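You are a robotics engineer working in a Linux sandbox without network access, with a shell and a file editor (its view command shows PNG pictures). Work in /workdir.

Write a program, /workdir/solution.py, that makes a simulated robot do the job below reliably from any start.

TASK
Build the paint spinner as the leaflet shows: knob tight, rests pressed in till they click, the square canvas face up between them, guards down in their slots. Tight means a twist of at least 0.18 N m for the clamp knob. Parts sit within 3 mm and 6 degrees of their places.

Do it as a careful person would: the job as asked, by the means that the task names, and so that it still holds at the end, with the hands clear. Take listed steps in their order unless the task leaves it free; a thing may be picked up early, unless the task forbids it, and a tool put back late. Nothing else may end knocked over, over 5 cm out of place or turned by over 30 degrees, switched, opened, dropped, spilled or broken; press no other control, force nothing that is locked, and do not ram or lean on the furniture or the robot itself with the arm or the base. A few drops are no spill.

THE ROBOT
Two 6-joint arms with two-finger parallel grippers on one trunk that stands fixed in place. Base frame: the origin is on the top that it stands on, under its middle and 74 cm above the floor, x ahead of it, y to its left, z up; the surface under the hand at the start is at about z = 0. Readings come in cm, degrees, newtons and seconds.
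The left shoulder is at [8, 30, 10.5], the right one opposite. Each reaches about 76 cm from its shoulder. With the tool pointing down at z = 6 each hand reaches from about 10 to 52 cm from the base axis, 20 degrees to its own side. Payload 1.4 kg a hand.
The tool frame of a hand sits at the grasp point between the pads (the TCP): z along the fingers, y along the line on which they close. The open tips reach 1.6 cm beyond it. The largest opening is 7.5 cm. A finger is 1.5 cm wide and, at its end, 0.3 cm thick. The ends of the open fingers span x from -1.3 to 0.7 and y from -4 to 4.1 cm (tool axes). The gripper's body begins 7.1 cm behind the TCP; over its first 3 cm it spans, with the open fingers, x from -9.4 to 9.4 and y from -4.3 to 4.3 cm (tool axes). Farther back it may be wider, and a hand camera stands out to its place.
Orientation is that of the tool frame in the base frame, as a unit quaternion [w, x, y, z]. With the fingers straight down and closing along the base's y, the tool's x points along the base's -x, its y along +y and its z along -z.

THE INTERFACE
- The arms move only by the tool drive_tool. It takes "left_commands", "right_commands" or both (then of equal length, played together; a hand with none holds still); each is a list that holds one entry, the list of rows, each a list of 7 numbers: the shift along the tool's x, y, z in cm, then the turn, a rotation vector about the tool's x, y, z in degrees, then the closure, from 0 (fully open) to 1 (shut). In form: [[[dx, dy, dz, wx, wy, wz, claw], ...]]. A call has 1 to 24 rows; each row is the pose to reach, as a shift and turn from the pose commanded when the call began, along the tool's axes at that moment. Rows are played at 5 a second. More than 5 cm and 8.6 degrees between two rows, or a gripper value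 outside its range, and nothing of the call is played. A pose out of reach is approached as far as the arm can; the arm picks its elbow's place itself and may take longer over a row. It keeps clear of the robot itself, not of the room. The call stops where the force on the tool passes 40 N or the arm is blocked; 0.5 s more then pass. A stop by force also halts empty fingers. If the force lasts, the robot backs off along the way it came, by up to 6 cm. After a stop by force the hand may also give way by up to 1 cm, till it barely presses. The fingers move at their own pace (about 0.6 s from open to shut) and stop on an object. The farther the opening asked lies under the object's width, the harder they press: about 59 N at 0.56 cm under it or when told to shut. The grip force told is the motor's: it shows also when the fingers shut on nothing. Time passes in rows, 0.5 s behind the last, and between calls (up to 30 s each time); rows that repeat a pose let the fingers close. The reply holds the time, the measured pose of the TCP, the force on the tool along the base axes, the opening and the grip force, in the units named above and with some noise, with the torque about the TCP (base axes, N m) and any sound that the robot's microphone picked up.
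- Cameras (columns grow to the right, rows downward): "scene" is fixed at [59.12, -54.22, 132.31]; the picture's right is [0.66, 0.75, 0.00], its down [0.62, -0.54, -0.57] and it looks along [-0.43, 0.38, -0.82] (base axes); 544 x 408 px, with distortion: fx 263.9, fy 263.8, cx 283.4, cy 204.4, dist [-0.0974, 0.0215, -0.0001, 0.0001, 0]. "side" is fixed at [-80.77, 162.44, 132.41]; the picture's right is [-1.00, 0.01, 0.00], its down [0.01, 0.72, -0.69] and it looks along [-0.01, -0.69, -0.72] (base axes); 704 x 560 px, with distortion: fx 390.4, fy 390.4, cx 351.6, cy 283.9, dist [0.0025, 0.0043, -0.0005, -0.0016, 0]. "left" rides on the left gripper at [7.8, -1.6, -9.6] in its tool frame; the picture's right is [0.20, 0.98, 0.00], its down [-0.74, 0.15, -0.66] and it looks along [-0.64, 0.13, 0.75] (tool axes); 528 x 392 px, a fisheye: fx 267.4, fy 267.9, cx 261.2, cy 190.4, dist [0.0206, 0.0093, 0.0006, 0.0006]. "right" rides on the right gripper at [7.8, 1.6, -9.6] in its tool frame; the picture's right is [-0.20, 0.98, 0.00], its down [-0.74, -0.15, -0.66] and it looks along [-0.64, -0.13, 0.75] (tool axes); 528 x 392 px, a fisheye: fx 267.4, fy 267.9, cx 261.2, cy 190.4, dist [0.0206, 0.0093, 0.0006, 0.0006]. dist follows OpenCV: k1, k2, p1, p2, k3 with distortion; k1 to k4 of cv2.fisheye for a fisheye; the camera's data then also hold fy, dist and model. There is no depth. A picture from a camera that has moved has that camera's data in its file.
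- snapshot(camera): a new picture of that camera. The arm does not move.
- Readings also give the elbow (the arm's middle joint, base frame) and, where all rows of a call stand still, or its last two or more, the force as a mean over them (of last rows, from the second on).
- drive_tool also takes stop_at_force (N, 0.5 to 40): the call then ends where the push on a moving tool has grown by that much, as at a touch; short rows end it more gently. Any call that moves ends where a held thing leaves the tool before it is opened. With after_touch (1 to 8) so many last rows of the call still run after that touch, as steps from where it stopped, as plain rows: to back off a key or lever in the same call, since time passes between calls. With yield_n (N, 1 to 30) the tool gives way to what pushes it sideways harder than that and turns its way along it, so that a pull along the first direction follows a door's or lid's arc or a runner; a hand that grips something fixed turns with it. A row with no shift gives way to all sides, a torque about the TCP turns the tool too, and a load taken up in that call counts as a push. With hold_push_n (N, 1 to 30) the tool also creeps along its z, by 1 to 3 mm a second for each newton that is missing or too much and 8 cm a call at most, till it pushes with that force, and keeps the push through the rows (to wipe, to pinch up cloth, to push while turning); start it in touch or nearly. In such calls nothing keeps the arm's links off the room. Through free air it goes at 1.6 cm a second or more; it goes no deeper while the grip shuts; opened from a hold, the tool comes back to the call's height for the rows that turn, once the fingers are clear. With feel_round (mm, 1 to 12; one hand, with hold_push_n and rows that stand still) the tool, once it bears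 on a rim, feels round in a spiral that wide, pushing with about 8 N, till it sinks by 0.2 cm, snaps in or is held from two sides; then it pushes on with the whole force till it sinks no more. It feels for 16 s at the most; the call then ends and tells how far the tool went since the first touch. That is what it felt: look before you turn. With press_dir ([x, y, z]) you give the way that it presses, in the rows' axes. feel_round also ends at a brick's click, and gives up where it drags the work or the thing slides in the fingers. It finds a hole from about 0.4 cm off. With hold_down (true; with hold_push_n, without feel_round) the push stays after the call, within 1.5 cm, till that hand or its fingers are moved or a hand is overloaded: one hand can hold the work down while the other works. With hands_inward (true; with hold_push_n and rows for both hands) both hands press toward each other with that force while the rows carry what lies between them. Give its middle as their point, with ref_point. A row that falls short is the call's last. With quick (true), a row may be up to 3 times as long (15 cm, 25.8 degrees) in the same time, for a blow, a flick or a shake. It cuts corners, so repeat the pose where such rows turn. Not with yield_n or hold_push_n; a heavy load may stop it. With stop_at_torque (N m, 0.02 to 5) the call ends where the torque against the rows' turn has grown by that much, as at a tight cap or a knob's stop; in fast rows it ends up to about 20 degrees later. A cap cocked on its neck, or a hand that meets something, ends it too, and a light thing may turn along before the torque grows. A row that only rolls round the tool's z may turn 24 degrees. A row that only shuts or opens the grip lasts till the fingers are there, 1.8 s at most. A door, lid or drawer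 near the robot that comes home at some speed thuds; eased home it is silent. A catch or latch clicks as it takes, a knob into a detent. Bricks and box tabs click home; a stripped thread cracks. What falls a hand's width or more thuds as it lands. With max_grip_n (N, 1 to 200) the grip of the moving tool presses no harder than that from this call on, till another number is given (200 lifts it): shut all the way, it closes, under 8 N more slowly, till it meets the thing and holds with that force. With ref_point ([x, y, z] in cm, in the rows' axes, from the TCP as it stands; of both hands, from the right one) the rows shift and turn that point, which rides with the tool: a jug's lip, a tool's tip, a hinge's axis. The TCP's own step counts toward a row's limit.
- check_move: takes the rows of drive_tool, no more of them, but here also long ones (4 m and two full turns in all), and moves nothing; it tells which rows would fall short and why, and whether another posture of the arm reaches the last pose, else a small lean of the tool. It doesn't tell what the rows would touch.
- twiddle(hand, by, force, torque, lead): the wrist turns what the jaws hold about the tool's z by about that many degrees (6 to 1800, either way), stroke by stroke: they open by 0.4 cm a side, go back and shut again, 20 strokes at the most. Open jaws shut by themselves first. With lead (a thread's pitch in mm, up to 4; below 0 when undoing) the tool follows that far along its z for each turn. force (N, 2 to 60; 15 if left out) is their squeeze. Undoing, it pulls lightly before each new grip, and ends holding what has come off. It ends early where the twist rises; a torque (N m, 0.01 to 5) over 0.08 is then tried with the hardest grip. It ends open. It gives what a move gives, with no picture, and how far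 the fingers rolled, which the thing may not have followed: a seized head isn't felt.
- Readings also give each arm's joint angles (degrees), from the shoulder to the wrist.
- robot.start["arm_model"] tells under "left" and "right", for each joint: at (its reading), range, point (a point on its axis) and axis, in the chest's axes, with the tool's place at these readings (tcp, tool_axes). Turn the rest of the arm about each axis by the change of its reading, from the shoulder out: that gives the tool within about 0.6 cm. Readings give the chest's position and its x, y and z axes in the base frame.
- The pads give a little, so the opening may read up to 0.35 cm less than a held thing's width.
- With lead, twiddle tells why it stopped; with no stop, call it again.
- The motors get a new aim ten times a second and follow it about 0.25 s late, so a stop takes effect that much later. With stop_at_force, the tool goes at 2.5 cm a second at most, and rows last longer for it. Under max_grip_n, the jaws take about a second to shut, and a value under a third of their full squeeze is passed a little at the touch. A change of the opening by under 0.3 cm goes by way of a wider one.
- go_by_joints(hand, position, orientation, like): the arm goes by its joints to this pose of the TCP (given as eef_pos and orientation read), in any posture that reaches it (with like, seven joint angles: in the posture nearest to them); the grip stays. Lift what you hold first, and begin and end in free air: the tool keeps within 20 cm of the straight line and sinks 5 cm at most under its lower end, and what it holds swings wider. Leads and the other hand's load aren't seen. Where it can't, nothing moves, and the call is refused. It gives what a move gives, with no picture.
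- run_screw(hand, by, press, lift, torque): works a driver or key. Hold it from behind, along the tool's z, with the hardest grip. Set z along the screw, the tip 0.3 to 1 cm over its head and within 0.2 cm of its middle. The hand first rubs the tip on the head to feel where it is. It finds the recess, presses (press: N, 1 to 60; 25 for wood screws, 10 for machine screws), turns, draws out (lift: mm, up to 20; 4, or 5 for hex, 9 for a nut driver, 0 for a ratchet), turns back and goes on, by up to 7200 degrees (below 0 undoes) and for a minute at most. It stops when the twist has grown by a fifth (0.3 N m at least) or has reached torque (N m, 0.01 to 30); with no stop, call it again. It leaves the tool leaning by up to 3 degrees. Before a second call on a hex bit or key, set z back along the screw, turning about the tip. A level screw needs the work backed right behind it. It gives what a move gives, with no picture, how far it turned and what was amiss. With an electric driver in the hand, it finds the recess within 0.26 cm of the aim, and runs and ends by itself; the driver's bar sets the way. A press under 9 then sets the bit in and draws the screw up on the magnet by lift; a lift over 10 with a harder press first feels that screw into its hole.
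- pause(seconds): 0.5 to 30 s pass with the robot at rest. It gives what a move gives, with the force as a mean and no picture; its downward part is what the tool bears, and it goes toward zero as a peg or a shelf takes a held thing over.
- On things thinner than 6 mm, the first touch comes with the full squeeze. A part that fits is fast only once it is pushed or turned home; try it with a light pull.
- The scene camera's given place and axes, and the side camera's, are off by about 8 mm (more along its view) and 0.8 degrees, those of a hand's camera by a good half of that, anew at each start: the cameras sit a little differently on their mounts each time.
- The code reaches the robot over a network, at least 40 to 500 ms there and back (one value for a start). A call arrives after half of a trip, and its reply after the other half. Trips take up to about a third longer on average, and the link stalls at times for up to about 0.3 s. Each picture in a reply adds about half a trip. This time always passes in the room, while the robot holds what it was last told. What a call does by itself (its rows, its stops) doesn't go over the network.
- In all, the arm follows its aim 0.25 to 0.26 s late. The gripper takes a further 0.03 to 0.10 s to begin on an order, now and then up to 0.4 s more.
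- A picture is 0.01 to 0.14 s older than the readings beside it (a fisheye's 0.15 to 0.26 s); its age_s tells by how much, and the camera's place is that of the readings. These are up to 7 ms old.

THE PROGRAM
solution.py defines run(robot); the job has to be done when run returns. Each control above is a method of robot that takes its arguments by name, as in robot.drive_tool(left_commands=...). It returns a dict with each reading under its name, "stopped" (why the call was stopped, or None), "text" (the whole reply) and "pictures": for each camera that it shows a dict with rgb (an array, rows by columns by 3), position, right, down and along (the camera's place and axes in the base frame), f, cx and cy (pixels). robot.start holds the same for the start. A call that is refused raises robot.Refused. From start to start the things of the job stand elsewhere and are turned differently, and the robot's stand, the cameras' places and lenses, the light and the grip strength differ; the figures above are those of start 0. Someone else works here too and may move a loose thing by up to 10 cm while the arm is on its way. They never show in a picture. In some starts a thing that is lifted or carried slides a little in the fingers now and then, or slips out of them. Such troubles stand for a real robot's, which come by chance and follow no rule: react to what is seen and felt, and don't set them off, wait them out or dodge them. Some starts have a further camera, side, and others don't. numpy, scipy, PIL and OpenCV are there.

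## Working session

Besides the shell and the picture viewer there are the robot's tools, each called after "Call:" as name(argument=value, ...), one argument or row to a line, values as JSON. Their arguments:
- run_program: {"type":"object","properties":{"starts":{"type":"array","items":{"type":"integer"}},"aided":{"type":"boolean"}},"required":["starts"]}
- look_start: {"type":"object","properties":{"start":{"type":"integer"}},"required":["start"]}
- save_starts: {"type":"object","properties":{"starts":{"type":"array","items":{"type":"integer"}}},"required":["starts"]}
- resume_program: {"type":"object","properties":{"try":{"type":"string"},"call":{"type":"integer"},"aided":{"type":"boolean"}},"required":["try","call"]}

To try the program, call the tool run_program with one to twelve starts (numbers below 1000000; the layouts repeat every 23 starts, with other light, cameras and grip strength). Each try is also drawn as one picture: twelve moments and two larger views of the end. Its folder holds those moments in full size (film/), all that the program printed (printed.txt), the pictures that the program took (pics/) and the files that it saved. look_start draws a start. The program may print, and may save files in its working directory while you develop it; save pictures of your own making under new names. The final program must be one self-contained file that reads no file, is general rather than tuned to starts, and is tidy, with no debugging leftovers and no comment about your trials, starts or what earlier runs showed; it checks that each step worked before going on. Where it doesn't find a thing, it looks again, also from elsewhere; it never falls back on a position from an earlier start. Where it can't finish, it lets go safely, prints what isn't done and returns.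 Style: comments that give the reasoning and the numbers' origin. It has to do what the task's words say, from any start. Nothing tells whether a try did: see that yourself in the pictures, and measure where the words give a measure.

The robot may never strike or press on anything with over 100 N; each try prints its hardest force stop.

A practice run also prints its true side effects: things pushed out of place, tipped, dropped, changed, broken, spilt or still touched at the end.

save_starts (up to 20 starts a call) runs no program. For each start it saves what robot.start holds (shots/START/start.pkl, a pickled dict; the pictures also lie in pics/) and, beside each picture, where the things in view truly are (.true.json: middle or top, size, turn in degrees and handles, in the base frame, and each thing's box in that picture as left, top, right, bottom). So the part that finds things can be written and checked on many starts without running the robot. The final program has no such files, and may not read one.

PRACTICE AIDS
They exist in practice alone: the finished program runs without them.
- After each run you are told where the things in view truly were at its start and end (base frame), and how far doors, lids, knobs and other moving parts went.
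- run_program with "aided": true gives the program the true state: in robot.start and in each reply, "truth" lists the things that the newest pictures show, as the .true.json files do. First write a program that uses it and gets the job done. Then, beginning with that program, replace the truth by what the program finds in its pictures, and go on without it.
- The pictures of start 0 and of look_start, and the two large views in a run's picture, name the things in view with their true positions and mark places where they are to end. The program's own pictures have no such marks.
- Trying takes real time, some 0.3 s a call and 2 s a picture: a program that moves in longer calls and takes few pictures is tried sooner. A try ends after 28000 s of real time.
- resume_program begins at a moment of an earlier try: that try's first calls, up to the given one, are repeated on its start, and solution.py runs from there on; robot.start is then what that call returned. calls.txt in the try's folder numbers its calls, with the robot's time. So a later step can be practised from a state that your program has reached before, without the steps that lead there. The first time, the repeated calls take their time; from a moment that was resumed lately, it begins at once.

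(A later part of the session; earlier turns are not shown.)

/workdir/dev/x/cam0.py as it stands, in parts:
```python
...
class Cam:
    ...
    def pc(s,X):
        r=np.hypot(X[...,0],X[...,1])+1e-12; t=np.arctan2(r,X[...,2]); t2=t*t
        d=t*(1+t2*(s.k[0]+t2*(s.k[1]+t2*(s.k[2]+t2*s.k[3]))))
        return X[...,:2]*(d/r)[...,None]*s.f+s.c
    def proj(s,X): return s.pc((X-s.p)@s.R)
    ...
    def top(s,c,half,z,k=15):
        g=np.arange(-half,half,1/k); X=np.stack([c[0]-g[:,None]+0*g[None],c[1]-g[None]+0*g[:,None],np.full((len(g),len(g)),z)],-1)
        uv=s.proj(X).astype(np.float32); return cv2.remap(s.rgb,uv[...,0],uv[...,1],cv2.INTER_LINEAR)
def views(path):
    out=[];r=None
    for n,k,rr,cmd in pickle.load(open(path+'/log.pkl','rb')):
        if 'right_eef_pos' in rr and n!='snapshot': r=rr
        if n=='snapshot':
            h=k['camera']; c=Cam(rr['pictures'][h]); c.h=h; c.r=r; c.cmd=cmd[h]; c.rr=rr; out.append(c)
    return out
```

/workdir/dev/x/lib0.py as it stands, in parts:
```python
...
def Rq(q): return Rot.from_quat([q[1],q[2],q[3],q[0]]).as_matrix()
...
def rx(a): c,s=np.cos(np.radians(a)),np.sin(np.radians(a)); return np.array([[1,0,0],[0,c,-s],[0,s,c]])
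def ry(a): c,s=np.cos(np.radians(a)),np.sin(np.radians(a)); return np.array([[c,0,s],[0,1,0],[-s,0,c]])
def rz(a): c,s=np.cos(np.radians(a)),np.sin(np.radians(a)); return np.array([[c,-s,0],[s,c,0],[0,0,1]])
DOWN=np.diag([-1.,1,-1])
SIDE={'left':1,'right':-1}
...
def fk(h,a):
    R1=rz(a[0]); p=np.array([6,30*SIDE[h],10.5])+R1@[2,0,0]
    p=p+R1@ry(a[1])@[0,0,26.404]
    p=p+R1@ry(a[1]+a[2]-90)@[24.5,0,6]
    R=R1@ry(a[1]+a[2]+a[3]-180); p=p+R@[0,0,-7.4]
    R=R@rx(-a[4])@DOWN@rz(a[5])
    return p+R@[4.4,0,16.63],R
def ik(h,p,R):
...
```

View /workdir/dev/a.png

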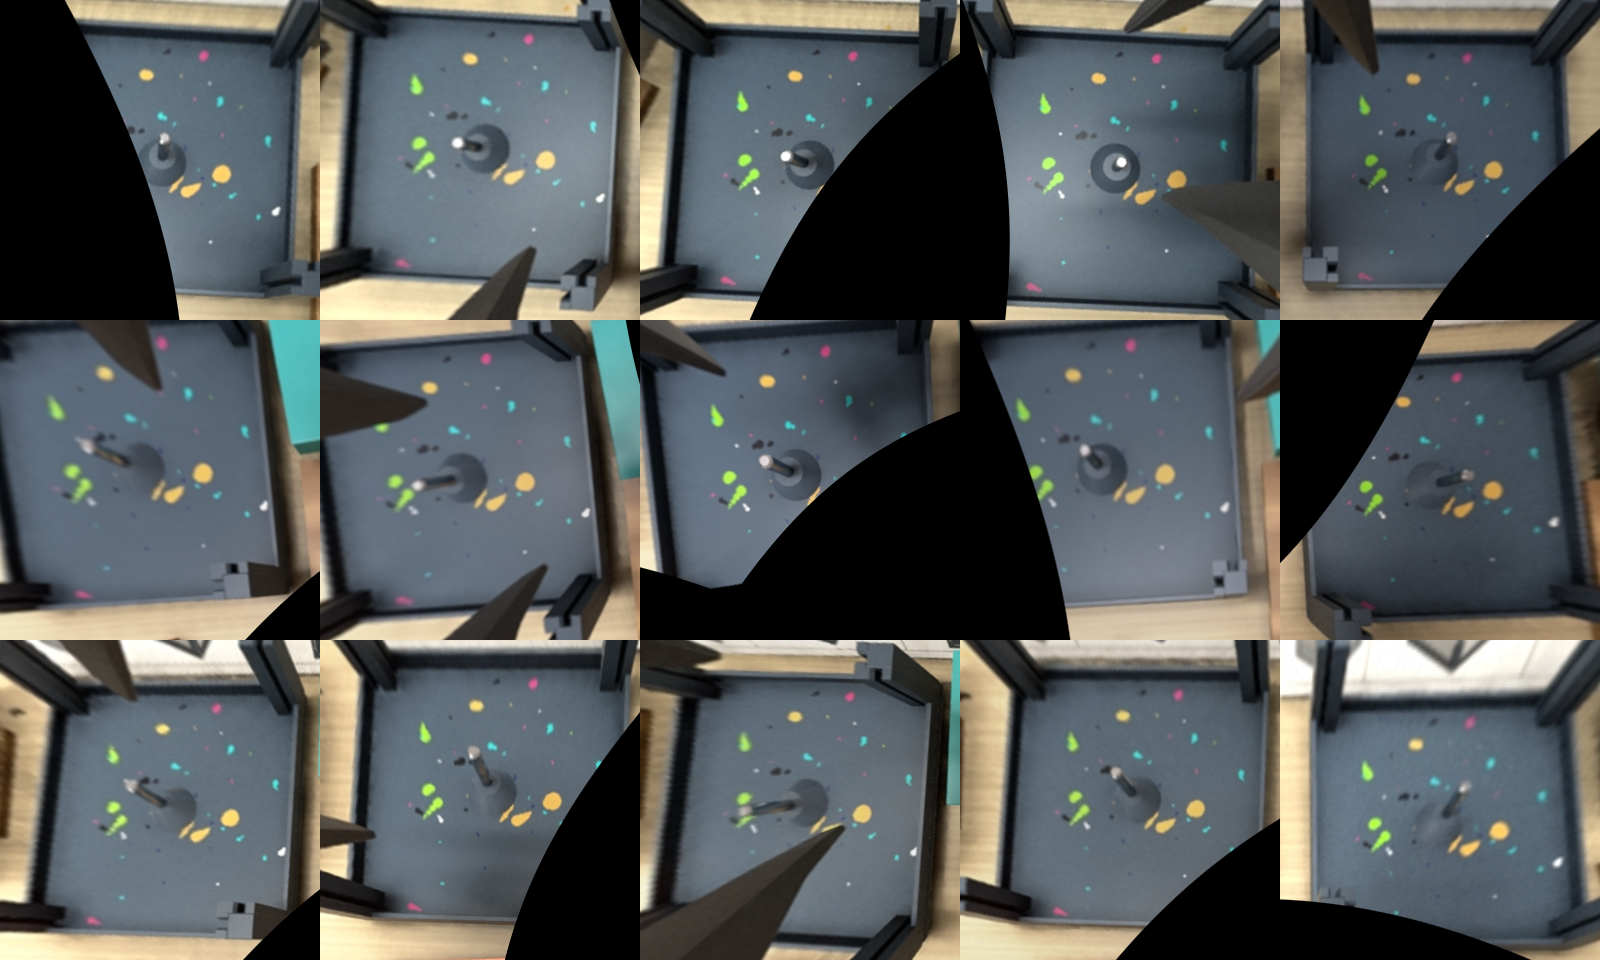

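```bash
cd /workdir; cat > dev/x/ba1.py <<'E'
exec(open('dev/x/lib0.py').read());exec(open('dev/x/cam0.py').read())
from scipy.optimize import least_squares
from scipy.spatial import cKDTree
from scipy import ndimage as ndi
K=14;H=13;Z=.8
def blobs(v,B):
    t=v.top(B,H,Z,K); bg=cv2.medianBlur(t,61).astype(np.float32); t=t.astype(np.float32)
    d=(t-bg).max(2); d=cv2.GaussianBlur(d,(0,0),.8)
    lab,n=ndi.label(d>18); out=[]
    for i,sl in enumerate(ndi.find_objects(lab)):
        if max(s.stop-s.start for s in sl)>4*K or min(s.start for s in sl)<5 or max(s.stop for s in sl)>len(t)-5: continue
        sl=tuple(slice(s.start-4,s.stop+4) for s in sl); m=lab[sl]==i+1; pk=d[sl][m].max()
        if pk<30: continue
        ring=ndi.binary_dilation(m,iterations=4)&~ndi.binary_dilation(m,iterations=2)
        if (t[sl][ring].sum(1)<.6*bg[sl][ring].sum(1)).any(): continue
        b=bg[sl][m].mean(0)
        if b[2]<b[0]*1.05: continue
        w=np.clip((d[sl]/pk-.3)/.4,0,1)*m; r,c=ndi.center_of_mass(w)
        out.append([B[0]+H-(r+sl[0].start)/K,B[1]+H-(c+sl[1].start)/K,w.sum()/K/K,*((t-bg)[sl][w>.9].mean(0))])
    o=np.array(out).reshape(-1,6); return o
def pnp(v,X,uv):
    p0,R0=v.p,v.R
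    def f(x):
        v.p=p0+x[:3]; v.R=Rot.from_rotvec(x[3:]).as_matrix()@R0
        return np.r_[(v.proj(X)-uv).ravel(),x[:3]*.1,x[3:]*2]
    r=least_squares(f,np.zeros(6),loss='soft_l1',f_scale=.5); return f(r.x)[:-6].reshape(-1,2)
def Z3(a): return np.c_[a[:,:2],np.full(len(a),Z)]
if __name__=='__main__':
  M=None; ALL=[]
  for s in (3,5,10):
    V=views(f'runs/005_start{s}')[:90]; B=np.array({3:(37.9,-5.6),5:(38.4,.1),10:(39.5,1)}[s])
    if M is None:
        M=blobs(V[16],B); M[:,:2]-=B+[1.2,-.5]; M=M[np.abs(M[:,:2]).max(1)<12]; print(len(M))
    for v in V:
        v.p0,v.R0=v.p.copy(),v.R.copy(); v.s=s; v.B=B
        b=blobs(v,B)
        if len(b)<8: continue
        T=cKDTree(b[:,:2]-B); best=(0,)
        for ang in(-6,-3,0,3,6):
          Mr=M[:,:2]@rz(ang)[:2,:2].T
          for i in np.where(M[:,2]>.3)[0]:
            for j in T.query_ball_point(Mr[i],4):
                d,k=T.query(Mr+T.data[j]-Mr[i]); sc=np.exp(-(d/.5)**2).sum()
                if sc>best[0]: best=(sc,d,k)
        _,d,k=best; ok=d<.6; pnp(v,Z3(M[ok,:2]+B),v.proj(Z3(b[k[ok]])))
        for it in range(2):
            b=blobs(v,B); d,k=cKDTree(b[:,:2]-B).query(M[:,:2]); ok=d<.4; uv=v.proj(Z3(b[k[ok]])); e=pnp(v,Z3(M[ok,:2]+B),uv)
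        v.ids=np.where(ok)[0]; v.uv=uv; v.b=b[k[ok]]
        if ok.sum()>=9: ALL.append(v)
    print(s,len(ALL))
  pickle.dump((M,[{k:x for k,x in v.__dict__.items() if k not in('rr','pic')} for v in ALL]),open('dev/ba1.pkl','wb'))
E
time python3 dev/x/ba1.py
cat > dev/x/ba2.py <<'E'
__name__='x';exec(open('dev/x/ba1.py').read())
M,A=pickle.load(open('dev/ba1.pkl','rb'));V=[]
for d in A:
    v=Cam.__new__(Cam); v.__dict__=d; V.append(v)
from scipy.sparse import lil_matrix
vi=np.concatenate([[i]*len(v.ids) for i,v in enumerate(V)]); pi=np.concatenate([v.ids for v in V]); UV=np.concatenate([v.uv for v in V])
P0=np.array([v.p-[*v.B,0] for v in V]); R0=np.array([v.R for v in V]); n=len(V); m=len(M)
PN=np.array([v.p0-[*v.B,0] for v in V])
def un(x): c=x[:6*n].reshape(n,6); return P0+c[:,:3],Rot.from_rotvec(c[:,3:]/30).as_matrix()@R0,Z3(M[:,:2]+x[6*n:].reshape(m,2))
def f(x):
    P,R,X=un(x); return np.r_[(V[0].pc(np.einsum('ni,nij->nj',X[pi]-P[vi],R[vi]))-UV).ravel(),(P-PN).ravel()*.05]
S=lil_matrix((2*len(vi)+3*n,6*n+2*m))
for k,(a,b) in enumerate(zip(vi,pi)): S[2*k:2*k+2,6*a:6*a+6]=1; S[2*k:2*k+2,6*n+2*b:6*n+2*b+2]=1
for a in range(n): S[2*len(vi)+3*a:2*len(vi)+3*a+3,6*a:6*a+3]=1
from scipy.optimize._numdiff import approx_derivative
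from scipy.sparse.linalg import spsolve
import scipy.sparse as sp
x=np.zeros(6*n+2*m)
for it in range(15):
    r=f(x); w=1/(1+(r/.3)**2); J=approx_derivative(f,x,sparsity=S); x-=spsolve((J.T@sp.diags(w)@J).tocsc(),J.T@(w*r))
e=f(x)[:2*len(vi)].reshape(-1,2); print(np.median(np.abs(e)))
P,R,X=un(x); bb=np.concatenate([v.b for v in V])
for i in range(m): print(i,X[i,:2],np.median(bb[pi==i,2:],0),(pi==i).sum(),np.percentile(np.linalg.norm(e[pi==i],axis=1),[50,90]))
for v,p,r in zip(V,P,R): v.p=p+[*v.B,0]; v.R=r
M[:,:2]=X[:,:2]
pickle.dump((M,[v.__dict__ for v in V]),open('dev/ba2.pkl','wb'))
E
time python3 dev/x/ba2.py
```

```text
25
3 87
5 176
10 264
0.04182044383759376
0 [11.63 -3.36] [  0.62 106.59  -0.29  28.03] 250 [0.07 0.16]
1 [10.3  12.28] [ 1.4  22.47 27.45 31.56] 18 [0.9  2.16]
2 [9.33 2.34] [  1.15 133.1   91.17   0.97] 248 [0.05 0.1 ]
3 [ 9.45 -1.19] [ 0.11 37.13 27.8  13.43] 179 [0.08 0.2 ]
4 [ 8.83 -4.13] [ 0.11 48.62 45.23 43.13] 224 [0.11 0.24]
5 [6.32 7.52] [  1.22  66.31 114.99 -22.93] 230 [0.07 0.18]
6 [ 7.05 -5.26] [ 0.44 -0.93 87.47 75.56] 254 [0.06 0.12]
7 [ 7.16 -2.67] [ 0.13 34.79  4.29 12.3 ] 182 [0.07 0.17]
8 [5.14 0.55] [ 0.44 -0.9  89.24 78.22] 246 [0.05 0.12]
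9 [ 4.43 -0.74] [ 0.14  9.24 40.75 36.85] 225 [0.09 0.19]
10 [3.58 5.83] [ 0.12 61.95 58.76 55.77] 234 [0.08 0.19]
11 [ 3.57 -5.64] [ 0.13 36.59  3.82 12.36] 180 [0.07 0.16]
12 [  3.29 -10.27] [ 0.43  1.47 75.89 65.85] 227 [0.08 0.17]
13 [0.62 6.85] [  1.1   71.52 115.37 -29.52] 220 [0.05 0.1 ]
14 [0.04 0.91] [ 1.09 27.62 25.28 24.58] 2 [0.3  0.31]
15 [-0.39 -5.77] [  2.52 127.75  78.8   -5.61] 233 [0.06 0.12]
16 [-1.06  6.1 ] [  1.38  65.52 107.48 -22.1 ] 114 [0.14 0.4 ]
17 [-2.4   5.44] [  0.26 109.33 101.14  96.82] 222 [0.08 0.2 ]
18 [-2.2  -2.67] [  1.74 124.84  79.77  -0.54] 234 [0.07 2.25]
19 [-2.53 -6.92] [ 0.25  4.68 62.95 56.59] 230 [0.07 0.16]
20 [ -3.86 -11.4 ] [  0.44 131.73 122.78 113.71] 182 [0.08 0.17]
21 [-4.51 -9.65] [ 0.18  6.84 61.17 53.86] 198 [0.06 0.14]
22 [-7.31 -4.99] [ 0.09 71.34 67.94 64.84] 214 [0.07 0.15]
23 [-8.89  4.91] [ 0.13 10.23 51.69 47.12] 183 [0.07 0.14]
24 [-11.35   7.71] [ 0.55 79.72 -5.64 17.54] 122 [0.12 0.29]
real	0m26.404s
user	0m24.458s
sys	0m2.553s

real	0m1.481s
user	0m1.377s
sys	0m0.292s
```

```bash
cd /workdir; cat > dev/x/ba3.py <<'E'
__name__='x';exec(open('dev/x/ba1.py').read())
MT={}
for h in SIDE:
    T=[]
    for s in range(23):
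        r=pickle.load(open(f'shots/{s}/start.pkl','rb')); v=Cam(r['pictures'][h]); m=r['arm_model'][h]
        R=Rot.from_matrix(np.array(m['tool_axes']).T).as_matrix(); p=np.array(m['tcp'])+[0,0,10.5]
        T.append((R.T@(v.p-p),R.T@v.R))
    MT[h]=(np.mean([t[0] for t in T],0),Rot.from_matrix([t[1] for t in T]).mean().as_matrix())
M,A=pickle.load(open('dev/ba2.pkl','rb'));V=[]
for d in A:
    v=Cam.__new__(Cam); v.__dict__=d; V.append(v)
    R=v.R0@MT[v.h][1].T; v.tp=v.p0-R@MT[v.h][0]; v.tR=R; v.a=ik(v.h,v.tp,R); v.lag=v.a-ik(v.h,*v.cmd)
def chain(h,a):
    o=np.array([6,30*SIDE[h],10.5]); R1=rz(a[0]); P=[o]; AX=[np.array([0,0,1.])]
    p=o+R1@[2,0,0]; P.append(p)
    p=p+R1@ry(a[1])@[0,0,26.404]; P.append(p)
    p=p+R1@ry(a[1]+a[2]-90)@[24.5,0,6]; P.append(p); AX+=[R1[:,1]]*3
    R=R1@ry(a[1]+a[2]+a[3]-180); p=p+R@[0,0,-7.4]; P.append(p); AX.append(-R[:,0])
    R=R@rx(-a[4])@DOWN@rz(a[5]); P.append(p); AX.append(R[:,2])
    return np.array(P),np.array(AX),p+R@[4.4,0,16.63],R
def grav(h,a):
    P,AX,p,R=chain(h,a)
    ms=[(1,1.4,(P[1]+P[2])/2),(2,1.,(P[2]+P[3])/2),(3,.45,(P[3]+P[4])/2),(4,.4,P[4]+R[:,2]*2),(5,.7,P[4]+R@[1,0,8])]
    return np.array([sum(AX[j]@np.cross(c-P[j],[0,0,-9.81*m])/100 for k,m,c in ms if k>=j) for j in range(6)])
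for v in V: v.g=grav(v.h,v.a)
E
cat > dev/x/ba4.py <<'E'
exec(open('dev/x/ba3.py').read())
np.set_printoptions(precision=4);print(MT);np.set_printoptions(precision=2)
for s in (3,5,10):
  for h in ('right','left'):
    W=[v for v in V if v.s==s and v.h==h and len(v.ids)>=13]
    tR=[v.R@MT[h][1].T for v in W]; dp=np.array([v.p-R@MT[h][0]-v.tp for v,R in zip(W,tR)]); dr=np.array([Rot.from_matrix(R@v.tR.T).as_rotvec(degrees=True) for v,R in zip(W,tR)])
    print('==',s,h,len(W),'tcp err',dp.mean(0),dp.std(0),'rot',dr.mean(0),dr.std(0))
    for lvl in (0,1,2):
        def f(x):
            o=[]
            Rw=Rot.from_rotvec(x[15:18]*[0,0,1],degrees=True).as_matrix()
            for v in W:
                a=v.a+x[:6]+(lvl>0)*x[18:24]*v.g+(lvl>1)*x[24:30]*np.tanh(v.g/.03)
                p,R=fk(h,a); c=p+R@(MT[h][0]+x[6:9]); R=R@Rot.from_rotvec(x[9:12],degrees=True).as_matrix()@MT[h][1]
                B=np.r_[v.B,Z]; R=Rw@R; c=Rw@(c-B)+B+x[12:15]
                o.append(np.r_[(R@v.R.T@(B-v.p)+c-B)*10,Rot.from_matrix(R@v.R.T).as_rotvec(degrees=True)])
            return np.r_[(np.array(o)*[1,1,1,3,3,3]).ravel(),x*.1]
        r=least_squares(f,np.zeros(30),loss='soft_l1'); x=r.x; e=r.fun[:-30].reshape(-1,6)/[1,1,1,3,3,3]
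        print(lvl,'res mm/deg',e.std(0),'off',x[:6],'cam',x[6:12],'w',x[12:18]); 
        if lvl: print('      comp',x[18:24],'play',x[24:30])
E
python3 dev/x/ba4.py
```

```text
{'left': (array([ 7.816 , -1.6202, -9.5215]), array([[ 0.2029, -0.7388, -0.6427],
       [ 0.9792,  0.1531,  0.1331],
       [ 0.0001, -0.6563,  0.7545]])), 'right': (array([ 7.8232,  1.6266, -9.6143]), array([[-0.2029, -0.7388, -0.6427],
       [ 0.9792, -0.1529, -0.1333],
       [ 0.0002, -0.6564,  0.7544]]))}
== 3 right 54 tcp err [ 0.39  0.74 -0.18] [0.43 0.47 0.22] rot [ 0.09 -1.37  2.93] [0.52 0.88 0.23]
0 res mm/deg [1.37 1.05 1.2  0.14 0.12 0.16] off [ 0.05  0.3  -0.77 -0.63  0.05 -1.58] cam [-0.54 -0.02 -0.09 -0.5  -0.28 -1.59] w [-0.17  0.17 -0.6   0.    0.   -0.11]
1 res mm/deg [1.33 0.97 1.04 0.15 0.13 0.15] off [ 0.06  0.92 -3.71 -0.3   0.03 -1.57] cam [-0.54 -0.    0.26 -0.48 -0.23 -1.59] w [-0.4   0.01 -0.37 -0.    0.   -0.11]
      comp [-0.   -0.02  0.4   0.12  0.28  2.73] play [0. 0. 0. 0. 0. 0.]
2 res mm/deg [1.33 0.91 1.04 0.14 0.13 0.15] off [ 0.07  0.45 -1.82 -0.41  0.05 -1.56] cam [-0.54 -0.    0.27 -0.5  -0.23 -1.57] w [-0.4   0.01 -0.35 -0.    0.   -0.1 ]
      comp [-0.   -0.02  0.4   0.03 -0.23 -1.4 ] play [-0.    0.45 -1.82  0.1   0.1   0.17]
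== 3 left 30 tcp err [-0.37 -0.1   0.53] [0.44 0.28 0.2 ] rot [-0.96 -1.65 -0.26] [0.28 0.42 0.14]
0 res mm/deg [1.33 1.13 1.01 0.13 0.12 0.14] off [-0.12  0.78  2.29 -4.99 -0.44  0.31] cam [ 0.34  0.33 -0.31  0.3   0.03  0.23] w [-1.29  0.79  1.43  0.    0.    0.23]
1 res mm/deg [1.17 1.14 1.   0.14 0.09 0.14] off [-0.14  1.09  5.73 -6.2  -0.48  0.32] cam [0.37 0.33 0.01 0.31 0.02 0.23] w [-1.45  0.95  2.08  0.    0.    0.23]
      comp [-0.   -0.04 -0.5   0.67  0.48  2.81] play [0. 0. 0. 0. 0. 0.]
2 res mm/deg [1.17 1.11 1.   0.14 0.08 0.14] off [-0.13  0.53  2.98 -3.14 -0.48  0.32] cam [0.37 0.34 0.   0.31 0.02 0.24] w [-1.45  0.94  2.09  0.   -0.    0.24]
      comp [-0.   -0.04 -0.52  0.7   0.03  0.07] play [ 0.    0.53  2.98 -3.14  0.08  0.11]
== 5 right 59 tcp err [ 0.39 -0.7  -0.51] [0.33 0.26 0.3 ] rot [ 0.11  2.88 -3.6 ] [0.7  0.89 0.4 ]
0 res mm/deg [1.63 1.16 1.38 0.16 0.12 0.16] off [-0.36  0.61 -0.28  2.07 -1.05  2.18] cam [-0.08  0.6  -0.23  0.08 -0.5   2.05] w [ 1.06 -0.46 -0.46  0.    0.    0.45]
1 res mm/deg [1.69 1.15 1.17 0.16 0.12 0.16] off [-0.34  1.01 -3.85  2.77 -1.04  2.21] cam [-0.09  0.61 -0.08  0.06 -0.47  2.07] w [ 0.97 -0.55 -0.56 -0.    0.    0.48]
      comp [-0.   -0.01  0.49 -0.11  0.08  1.5 ] play [0. 0. 0. 0. 0. 0.]
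2 res mm/deg [1.65 1.12 1.17 0.15 0.12 0.16] off [-0.33  0.48 -1.95  2.62 -1.02  2.22] cam [-0.09  0.61 -0.07  0.06 -0.46  2.07] w [ 0.98 -0.55 -0.56 -0.   -0.    0.49]
      comp [ 0.   -0.01  0.5  -0.19 -0.47 -0.84] play [ 0.    0.48 -1.95  0.21  0.12  0.09]
== 5 left 29 tcp err [ 0.15 -0.21  0.37] [0.25 0.28 0.29] rot [ 1.83 -3.33 -2.04] [0.35 0.44 0.32]
0 res mm/deg [1.32 1.21 0.74 0.13 0.11 0.13] off [-0.05  0.26  1.14 -2.47 -2.17  1.89] cam [ 0.12  0.4  -0.24 -0.14 -0.22  1.79] w [-0.72 -0.25  0.57  0.    0.    0.47]
1 res mm/deg [1.11 1.12 0.8  0.16 0.12 0.13] off [-0.05  0.87  2.44 -3.05 -2.17  1.89] cam [ 0.13  0.4   0.04 -0.14 -0.24  1.79] w [-0.94 -0.05  0.95  0.   -0.    0.47]
      comp [ 0.   -0.04 -0.26  0.6   0.06  1.89] play [0. 0. 0. 0. 0. 0.]
2 res mm/deg [1.13 1.01 0.79 0.17 0.11 0.12] off [-0.05  0.43  1.22 -1.51 -2.16  1.89] cam [ 0.13  0.4   0.05 -0.14 -0.23  1.8 ] w [-0.94 -0.06  0.94 -0.    0.    0.47]
      comp [ 0.   -0.04 -0.27  0.61 -0.68  0.02] play [ 0.    0.43  1.21 -1.51  0.14  0.07]
== 10 right 58 tcp err [-0.4   0.7   0.37] [0.44 0.41 0.32] rot [ 1.57 -2.42  1.96] [0.51 0.87 0.18]
0 res mm/deg [1.61 1.13 1.23 0.14 0.14 0.15] off [ 0.01  0.73  0.06 -3.6  -0.67 -1.22] cam [ 0.75 -0.09 -0.58  0.2  -0.3  -1.18] w [-0.9  -0.09  0.11  0.    0.   -0.42]
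1 res mm/deg [1.63 1.11 1.12 0.13 0.11 0.14] off [ 0.01  0.74 -2.42 -3.11 -0.67 -1.22] cam [ 0.75 -0.09 -0.27  0.2  -0.23 -1.18] w [-0.96 -0.14  0.2   0.   -0.   -0.42]
      comp [0.   0.   0.36 0.01 0.76 2.56] play [0. 0. 0. 0. 0. 0.]
2 res mm/deg [1.59 1.13 1.1  0.13 0.11 0.14] off [-0.    0.36 -1.21 -3.64 -0.67 -1.23] cam [ 0.75 -0.09 -0.25  0.2  -0.23 -1.19] w [-0.96 -0.14  0.23 -0.    0.   -0.43]
      comp [ 0.    0.    0.37 -0.03  0.49 -1.14] play [ 0.    0.36 -1.21  0.52  0.06  0.14]
== 10 left 29 tcp err [ 0.37 -0.35  0.28] [0.36 0.59 0.4 ] rot [ 1.19 -3.35 -0.54] [0.66 0.37 0.31]
0 res mm/deg [1.36 1.15 0.78 0.19 0.13 0.15] off [-0.39  0.45  1.02 -3.05 -2.51  0.7 ] cam [-0.47  0.38  0.02 -0.35 -0.54  0.63] w [-0.92  0.03  0.57  0.   -0.    0.06]
1 res mm/deg [1.15 1.1  0.84 0.21 0.12 0.16] off [-0.39  0.98  2.2  -3.67 -2.5   0.7 ] cam [-0.45  0.38  0.35 -0.36 -0.56  0.64] w [-1.15  0.22  0.99  0.   -0.    0.06]
      comp [ 0.   -0.03 -0.23  0.66  0.14  2.5 ] play [0. 0. 0. 0. 0. 0.]
2 res mm/deg [1.16 0.99 0.82 0.21 0.12 0.15] off [-0.39  0.48  1.11 -1.87 -2.5   0.7 ] cam [-0.46  0.38  0.34 -0.35 -0.55  0.63] w [-1.15  0.22  1.   -0.    0.    0.06]
      comp [ 0.   -0.03 -0.22  0.66 -0.56 -1.4 ] play [-0.    0.48  1.11 -1.87  0.13  0.14]
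```

```bash
cd /workdir; cat > dev/x/ba5.py <<'E'
exec(open('dev/x/ba3.py').read())
for s in (3,5,10):
    L=views(f'runs/005_start{s}')
    for v in V:
        if v.s==s:
            i=[k for k,u in enumerate(L) if np.allclose(u.p,v.p0)][0]
            v.dir=np.tanh(ik(v.h,*v.cmd)-ik(v.h,*L[i-1].cmd)) if i not in(0,60) else np.zeros(6)
            v.prev=ik(v.h,v.r[v.h+'_eef_pos'],Rq(v.r[v.h+'_orientation']))-v.a
for s in (3,5,10):
  for h in ('right','left'):
    W=[v for v in V if v.s==s and v.h==h and len(v.ids)>=13]
    print('==',s,h,'lag*dir',np.mean([v.lag*v.dir for v in W],0),'lag',np.mean([v.lag for v in W],0),'prev',np.std([v.prev for v in W],0))
    for use in ((1,0,0,0),(1,1,0,0),(1,1,1,1)):
        def f(x):
            o=[]
            Rw=Rot.from_rotvec(x[15:18]*[0,0,1],degrees=True).as_matrix()
            for v in W:
                a=v.a+x[:6]+use[0]*x[18:24]*v.g+use[1]*x[24:30]*v.dir+use[2]*x[30:36]*v.lag+use[3]*x[36:42]*v.prev
                p,R=fk(h,a); c=p+R@(MT[h][0]+x[6:9]); R=R@Rot.from_rotvec(x[9:12]*[1,1,0],degrees=True).as_matrix()@MT[h][1]
                B=np.r_[v.B,Z]; R=Rw@R; c=Rw@(c-B)+B+x[12:15]
                o.append(np.r_[(R@v.R.T@(B-v.p)*(1+x[15]/100)+c-B)*10,Rot.from_matrix(R@v.R.T).as_rotvec(degrees=True)])
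            return np.r_[(np.array(o)*[1,1,1,3,3,3]).ravel(),x*.1]
        r=least_squares(f,np.zeros(42),loss='soft_l1'); x=r.x; e=r.fun[:-42].reshape(-1,6)/[1,1,1,3,3,3]
        print('res',e.std(0),'off',x[:6],'cam',x[6:11],'w',x[12:18]); 
        if sum(use)>1: print('      comp',x[18:24],'dir',x[24:30],*(['lag',x[30:36],'prev',x[36:]] if sum(use)>2 else []))
E
python3 dev/x/ba5.py
```

```text
== 3 right lag*dir [-0.04 -0.17 -0.13 -0.4  -0.4  -0.5 ] lag [ 0.25 -0.09  0.2  -0.06  0.14  0.2 ] prev [0.06 0.06 0.1  0.09 0.06 0.07]
res [0.58 0.64 0.47 0.14 0.09 0.15] off [ 0.02 -0.8   0.64 -1.3   0.01 -3.24] cam [-0.83  0.28  0.39 -0.47 -0.29] w [ 0.14  0.44 -0.56 -2.65  0.   -0.16]
res [0.49 0.57 0.39 0.12 0.07 0.1 ] off [ 0.01 -0.54  0.07 -1.07 -0.   -3.24] cam [-0.85  0.28  0.35 -0.47 -0.29] w [ 0.07  0.38 -0.68 -2.66 -0.   -0.17]
      comp [-0.    0.04  0.03  0.16  0.23  0.6 ] dir [-0.09 -0.06 -0.   -0.04 -0.08 -0.08]
res [0.43 0.58 0.35 0.11 0.06 0.1 ] off [ 0.02 -0.48 -0.14 -0.99  0.02 -3.19] cam [-0.85  0.27  0.34 -0.48 -0.29] w [ 0.06  0.36 -0.71 -2.64  0.   -0.16]
      comp [0.   0.03 0.05 0.2  0.13 0.63] dir [-0.08 -0.02 -0.   -0.03 -0.03 -0.04] lag [ 0.2   0.15 -0.04  0.    0.11  0.09] prev [0.04 0.08 0.34 0.5  0.19 0.19]
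== 3 left lag*dir [-0.11 -0.18 -0.06 -0.39 -0.54 -0.68] lag [ 0.06  0.21 -0.12 -0.   -0.   -0.06] prev [0.05 0.07 0.13 0.09 0.07 0.07]
res [0.78 0.85 0.96 0.13 0.08 0.14] off [-0.12 -0.16  2.41 -2.78 -0.48  0.58] cam [ 0.02  0.31 -0.17  0.32  0.01] w [-0.65  0.06 -0.36 -2.73 -0.    0.24]
res [0.78 0.73 0.89 0.12 0.06 0.11] off [-0.1  -0.01  2.59 -2.37 -0.47  0.64] cam [ 0.01  0.31 -0.17  0.34 -0.01] w [-0.64  0.03 -0.57 -2.77 -0.    0.29]
      comp [ 0.    0.01 -0.47  0.52  0.11  0.29] dir [-0.06 -0.01  0.03 -0.05 -0.09 -0.08]
res [0.71 0.42 0.73 0.11 0.08 0.1 ] off [-0.16 -0.01  3.   -2.21 -0.55  0.56] cam [-0.    0.33 -0.15  0.38 -0.03] w [-0.64  0.   -0.64 -2.94 -0.    0.23]
      comp [ 0.    0.01 -0.57  0.38 -0.25  0.93] dir [-0.07  0.04  0.01 -0.03  0.14  0.05] lag [0.04 0.38 0.11 0.07 0.48 0.2 ] prev [-0.28  0.93  0.18  0.68 -0.01 -0.61]
== 5 right lag*dir [-0.   -0.2  -0.08 -0.44 -0.53 -0.5 ] lag [ 0.05 -0.27  0.35 -0.11  0.06  0.06] prev [0.05 0.07 0.13 0.09 0.05 0.07]
res [0.66 0.79 0.66 0.17 0.12 0.16] off [-0.38 -0.55  0.92  1.78 -1.11  4.15] cam [-0.29  0.13  0.14  0.08 -0.51] w [ 1.41 -0.08 -0.78 -2.72 -0.    0.4 ]
res [0.57 0.7  0.58 0.16 0.09 0.12] off [-0.38 -0.5   0.7   1.89 -1.1   4.15] cam [-0.32  0.13  0.12  0.07 -0.53] w [ 1.37 -0.11 -0.85 -2.82  0.    0.4 ]
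      comp [ 0.    0.05 -0.01  0.12 -0.13 -0.3 ] dir [-0.09 -0.08 -0.03 -0.02 -0.1  -0.07]
res [0.54 0.65 0.57 0.15 0.09 0.11] off [-0.38 -0.51  0.59  1.97 -1.1   4.14] cam [-0.31  0.12  0.15  0.06 -0.52] w [ 1.35 -0.14 -0.84 -2.79 -0.    0.4 ]
      comp [-0.    0.05 -0.    0.15 -0.3   1.24] dir [-0.09 -0.05 -0.02  0.01 -0.01 -0.07] lag [0.32 0.14 0.11 0.09 0.2  0.01] prev [-0.05  0.76  0.82  0.8  -0.18  0.82]
== 5 left lag*dir [-0.06 -0.2  -0.19 -0.38 -0.44 -0.45] lag [ 0.23 -0.17  0.28 -0.15  0.06 -0.05] prev [0.07 0.09 0.14 0.11 0.07 0.08]
res [0.68 0.73 0.73 0.13 0.09 0.13] off [-0.06 -0.53  0.65 -0.88 -2.19  3.66] cam [-0.23  0.05  0.02 -0.14 -0.24] w [-0.19 -0.72 -0.72 -2.62 -0.    0.45]
res [0.62 0.52 0.7  0.13 0.08 0.1 ] off [-0.07 -0.3   0.73 -0.95 -2.21  3.65] cam [-0.22  0.06  0.09 -0.12 -0.24] w [-0.3  -0.63 -0.61 -2.6  -0.    0.45]
      comp [ 0.    0.03 -0.17  0.27 -0.02  0.01] dir [-0.09 -0.04  0.01 -0.02 -0.09 -0.05]
res [0.54 0.46 0.59 0.12 0.09 0.1 ] off [-0.13 -0.41 -1.06 -0.53 -2.28  3.57] cam [-0.19  0.07 -0.02 -0.1  -0.26] w [-0.3  -0.59 -0.83 -2.51 -0.    0.37]
      comp [0.   0.05 0.09 0.1  0.   2.01] dir [-0.09 -0.06 -0.03 -0.12 -0.08  0.1 ] lag [-0.12 -0.23 -0.25 -0.17 -0.05  0.26] prev [0.36 1.87 1.11 0.84 0.56 0.96]
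== 10 right lag*dir [-0.03 -0.21 -0.12 -0.39 -0.41 -0.44] lag [-0.04 -0.06  0.08 -0.   -0.02  0.16] prev [0.05 0.08 0.15 0.11 0.06 0.07]
res [0.64 0.72 0.59 0.14 0.09 0.14] off [-0.01 -0.43  0.75 -3.42 -0.73 -2.44] cam [ 0.46  0.14 -0.07  0.22 -0.31] w [-0.56  0.23 -0.29 -2.54 -0.   -0.45]
res [0.6  0.63 0.55 0.12 0.07 0.11] off [-0.01 -0.4   0.35 -3.25 -0.72 -2.44] cam [ 0.44  0.14 -0.08  0.22 -0.3 ] w [-0.59  0.2  -0.36 -2.61  0.   -0.45]
      comp [-0.    0.04  0.01  0.21  0.44  1.4 ] dir [-0.07 -0.06 -0.01 -0.03 -0.08 -0.07]
res [0.57 0.58 0.53 0.12 0.07 0.1 ] off [ 0.01 -0.42  0.43 -3.17 -0.7  -2.42] cam [ 0.44  0.13 -0.08  0.21 -0.31] w [-0.62  0.19 -0.39 -2.63  0.   -0.43]
      comp [-0.    0.05 -0.02  0.21  0.43  0.92] dir [-0.06 -0.03 -0.    0.   -0.06 -0.08] lag [ 0.29  0.14  0.06  0.09  0.06 -0.01] prev [0.38 0.58 0.68 0.65 0.39 0.36]
== 10 left lag*dir [-0.04 -0.15 -0.08 -0.44 -0.51 -0.5 ] lag [ 0.13  0.08 -0.06  0.08 -0.01 -0.04] prev [0.07 0.09 0.12 0.1  0.06 0.07]
res [0.7  0.91 0.74 0.18 0.12 0.16] off [-0.38 -0.28  0.57 -1.71 -2.5   1.36] cam [-0.75  0.27  0.32 -0.36 -0.56] w [-0.47 -0.38 -0.52 -2.41 -0.    0.08]
res [0.57 0.62 0.68 0.18 0.11 0.13] off [-0.39 -0.2  -0.1  -1.49 -2.53  1.37] cam [-0.76  0.29  0.35 -0.35 -0.57] w [-0.52 -0.35 -0.58 -2.54  0.    0.08]
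      comp [-0.    0.05 -0.03  0.13 -0.25  0.04] dir [-0.09 -0.1  -0.03 -0.04 -0.13 -0.07]
res [0.45 0.53 0.67 0.18 0.11 0.11] off [-0.4  -0.19  0.31 -1.52 -2.59  1.39] cam [-0.78  0.3   0.29 -0.35 -0.57] w [-0.48 -0.38 -0.62 -2.65  0.    0.07]
      comp [ 0.    0.04 -0.07 -0.06 -0.38 -0.87] dir [-0.08 -0.09 -0.02 -0.03 -0.07  0.11] lag [ 0.35 -0.06  0.07  0.02  0.15  0.37] prev [ 0.4  -0.15 -0.57 -0.3  -0.36  0.35]
```

```bash
cd /workdir; cat > dev/x/ba6.py <<'E'
exec(open('dev/x/ba3.py').read())
SC=1-.0265
M[:,:2]*=SC
for v in V: v.p=(v.p-[*v.B,Z])*SC   # pattern frame, floor z=0
V=[v for v in V if len(v.ids)>=15]
FM=np.ones((392,528),bool); FM[128:]=False
def mosaic(c,half,z,k,W=V,var=False):
    g=np.arange(-half,half,1/k); X=np.stack([c[0]-g[:,None]+0*g[None],c[1]-g[None]+0*g[:,None],np.full((len(g),len(g)),z)],-1); T=[]
    for v in W:
        uv=v.proj(X).astype(np.float32); t=cv2.remap(v.rgb,uv[...,0],uv[...,1],cv2.INTER_CUBIC).astype(np.float32)
        ok=(uv[...,1]>1)&((uv[...,1]<128)|(uv[...,0]<60)|(uv[...,0]>480))&(uv[...,1]<380)&(uv[...,0]>1)&(uv[...,0]<526)&(np.linalg.norm(uv-v.c,axis=-1)<295); t[~ok]=np.nan
        if ok.any(): T.append(t)
    T=np.array(T); m=np.nanmedian(T,0)
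    return np.nan_to_num(m).astype(np.uint8)
E
python3 - <<'E' 2>&1 | grep -v Warn
exec(open('dev/x/ba6.py').read())
W=[v for v in V if v.s==3]
def near(c,n): return sorted([v for v in W if 10<v.proj(np.array(c))[1]<120 and 40<v.proj(np.array(c))[0]<490],key=lambda v:np.hypot(*(v.p-c)[:2])/(v.p-c)[2])[:n]
rows=[]
for c,zs in (((-11.3,11.3),(6.3,6.6,6.9,7.2)),((-11.3,-11.3),(6.3,6.6,6.9,7.2)),((0,0),(0,1.2,4,4.4))):
    rows.append(np.hstack([mosaic(c,3.5,z,50,near([*c,zs[1]],10 if c[0] else 25)) for z in zs]))
im=np.vstack(rows); im=(255*(im/255.)**.7).astype(np.uint8)
cv2.imwrite('dev/a.png',im[:,:,::-1])
E
```

```text
(no output)
```

View /workdir/dev/a.png

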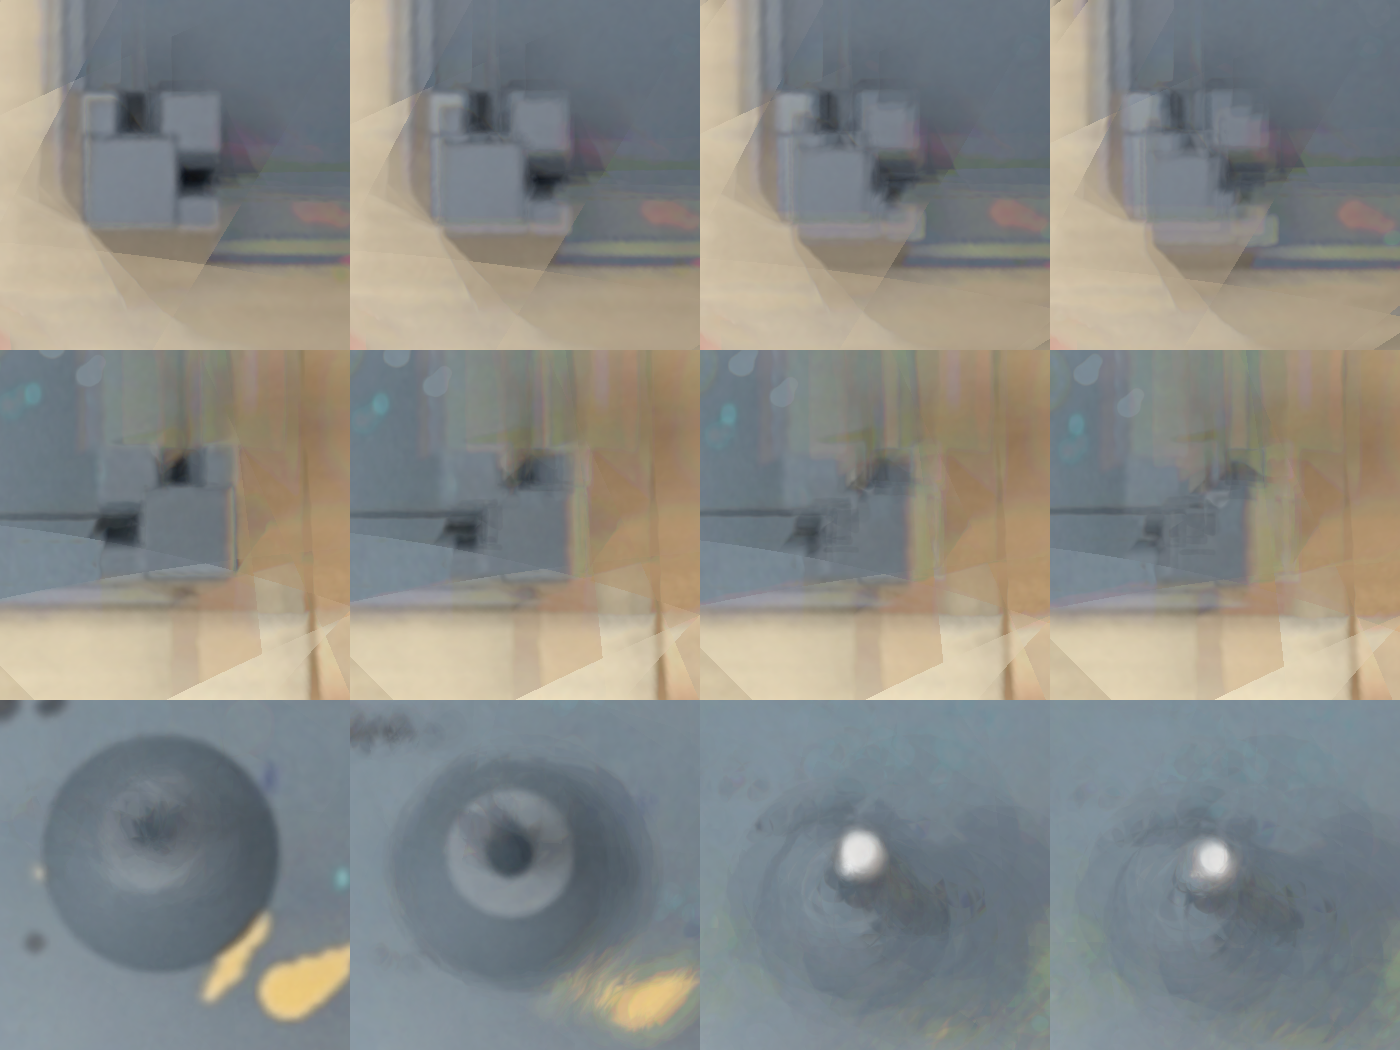

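```bash
cd /workdir; python3 - <<'E' 2>&1 | grep -v -e Warn -e nanmed
exec(open('dev/x/ba6.py').read())
def near(c,n,W): return sorted([v for v in W if 15<v.proj(np.array(c))[1]<112 and 40<v.proj(np.array(c))[0]<490],key=lambda v:np.hypot(*(v.p-c)[:2])/(v.p-c)[2])[:n]
C=np.array([.44,.28])
def grid(im,c,half,k,step=.5):
    im=(255*(im/255.)**.7).astype(np.uint8).copy()
    for t in np.arange(-half,half,step):
        p=int(round((t+half)*k)); L=10 if abs(t-round(t))<.01 else 5
        cv2.line(im,(p,0),(p,L),(255,0,0),1); cv2.line(im,(0,p),(L,p),(255,0,0),1)
    return im
rows=[]
for z in (5.9,6.1):
    r=[]
    for sx,sy in((1,1),(1,-1),(-1,1),(-1,-1)):
        c=C+[11*sx,11*sy]; im=grid(mosaic(c,2.5,z,70,near([*c,z],14,V)),c,2.5,70)
        cv2.drawMarker(im,(175,175),(255,0,0),0,14); r.append(im)
    rows.append(np.hstack(r))
r=[]
for z in (1.0,1.2,4.1,4.3):
    im=grid(mosaic(C,1.75,z,100,near([*C,z],60,[v for v in V if v.s==3])),C,1.75,100); cv2.drawMarker(im,(175,175),(255,0,0),0,14); r.append(im)
rows.append(np.hstack(r))
cv2.imwrite('dev/a.png',np.vstack(rows)[:,:,::-1])
E
```

```text
(no output)
```

View /workdir/dev/a.png

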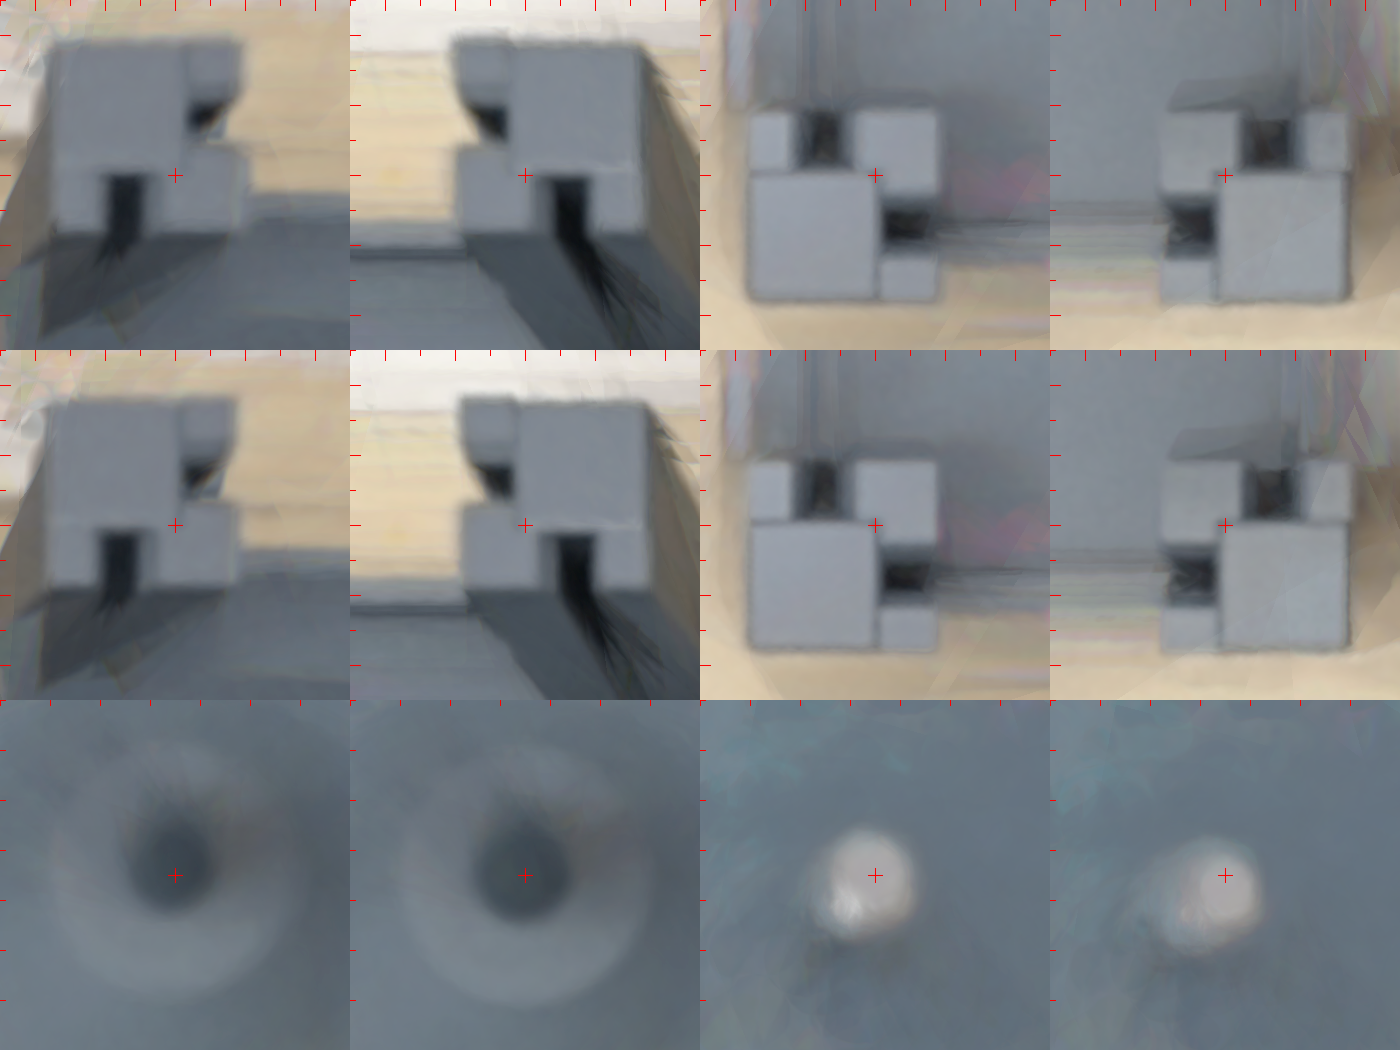

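```bash
cd /workdir
python3 - <<'E'
exec(open('dev/x/lib0.py').read());exec(open('dev/x/cam0.py').read())
V=views('runs/005_start3')[90:]
print([(v.h,v.r[v.h+'_grip_width']) for v in V])
W=[v for v in V if v.h=='right']
def g(im): return (255*(im/255.)**.55).astype(np.uint8)
ims=[cv2.resize(g(W[i].rgb[110:,40:490]),None,fx=1.8,fy=1.8,interpolation=cv2.INTER_CUBIC) for i in (0,2,3,4)]
cv2.imwrite('dev/a.png',np.vstack([np.hstack(ims[:2]),np.hstack(ims[2:])])[:,:,::-1])
E
```

```text
[('left', 7.5), ('right', 7.5), ('left', 5.6), ('right', 5.6), ('left', 3.8), ('right', 3.8), ('left', 1.9), ('right', 1.9), ('left', 0.0), ('right', 0.0), ('left', 7.5), ('right', 7.5)]
```

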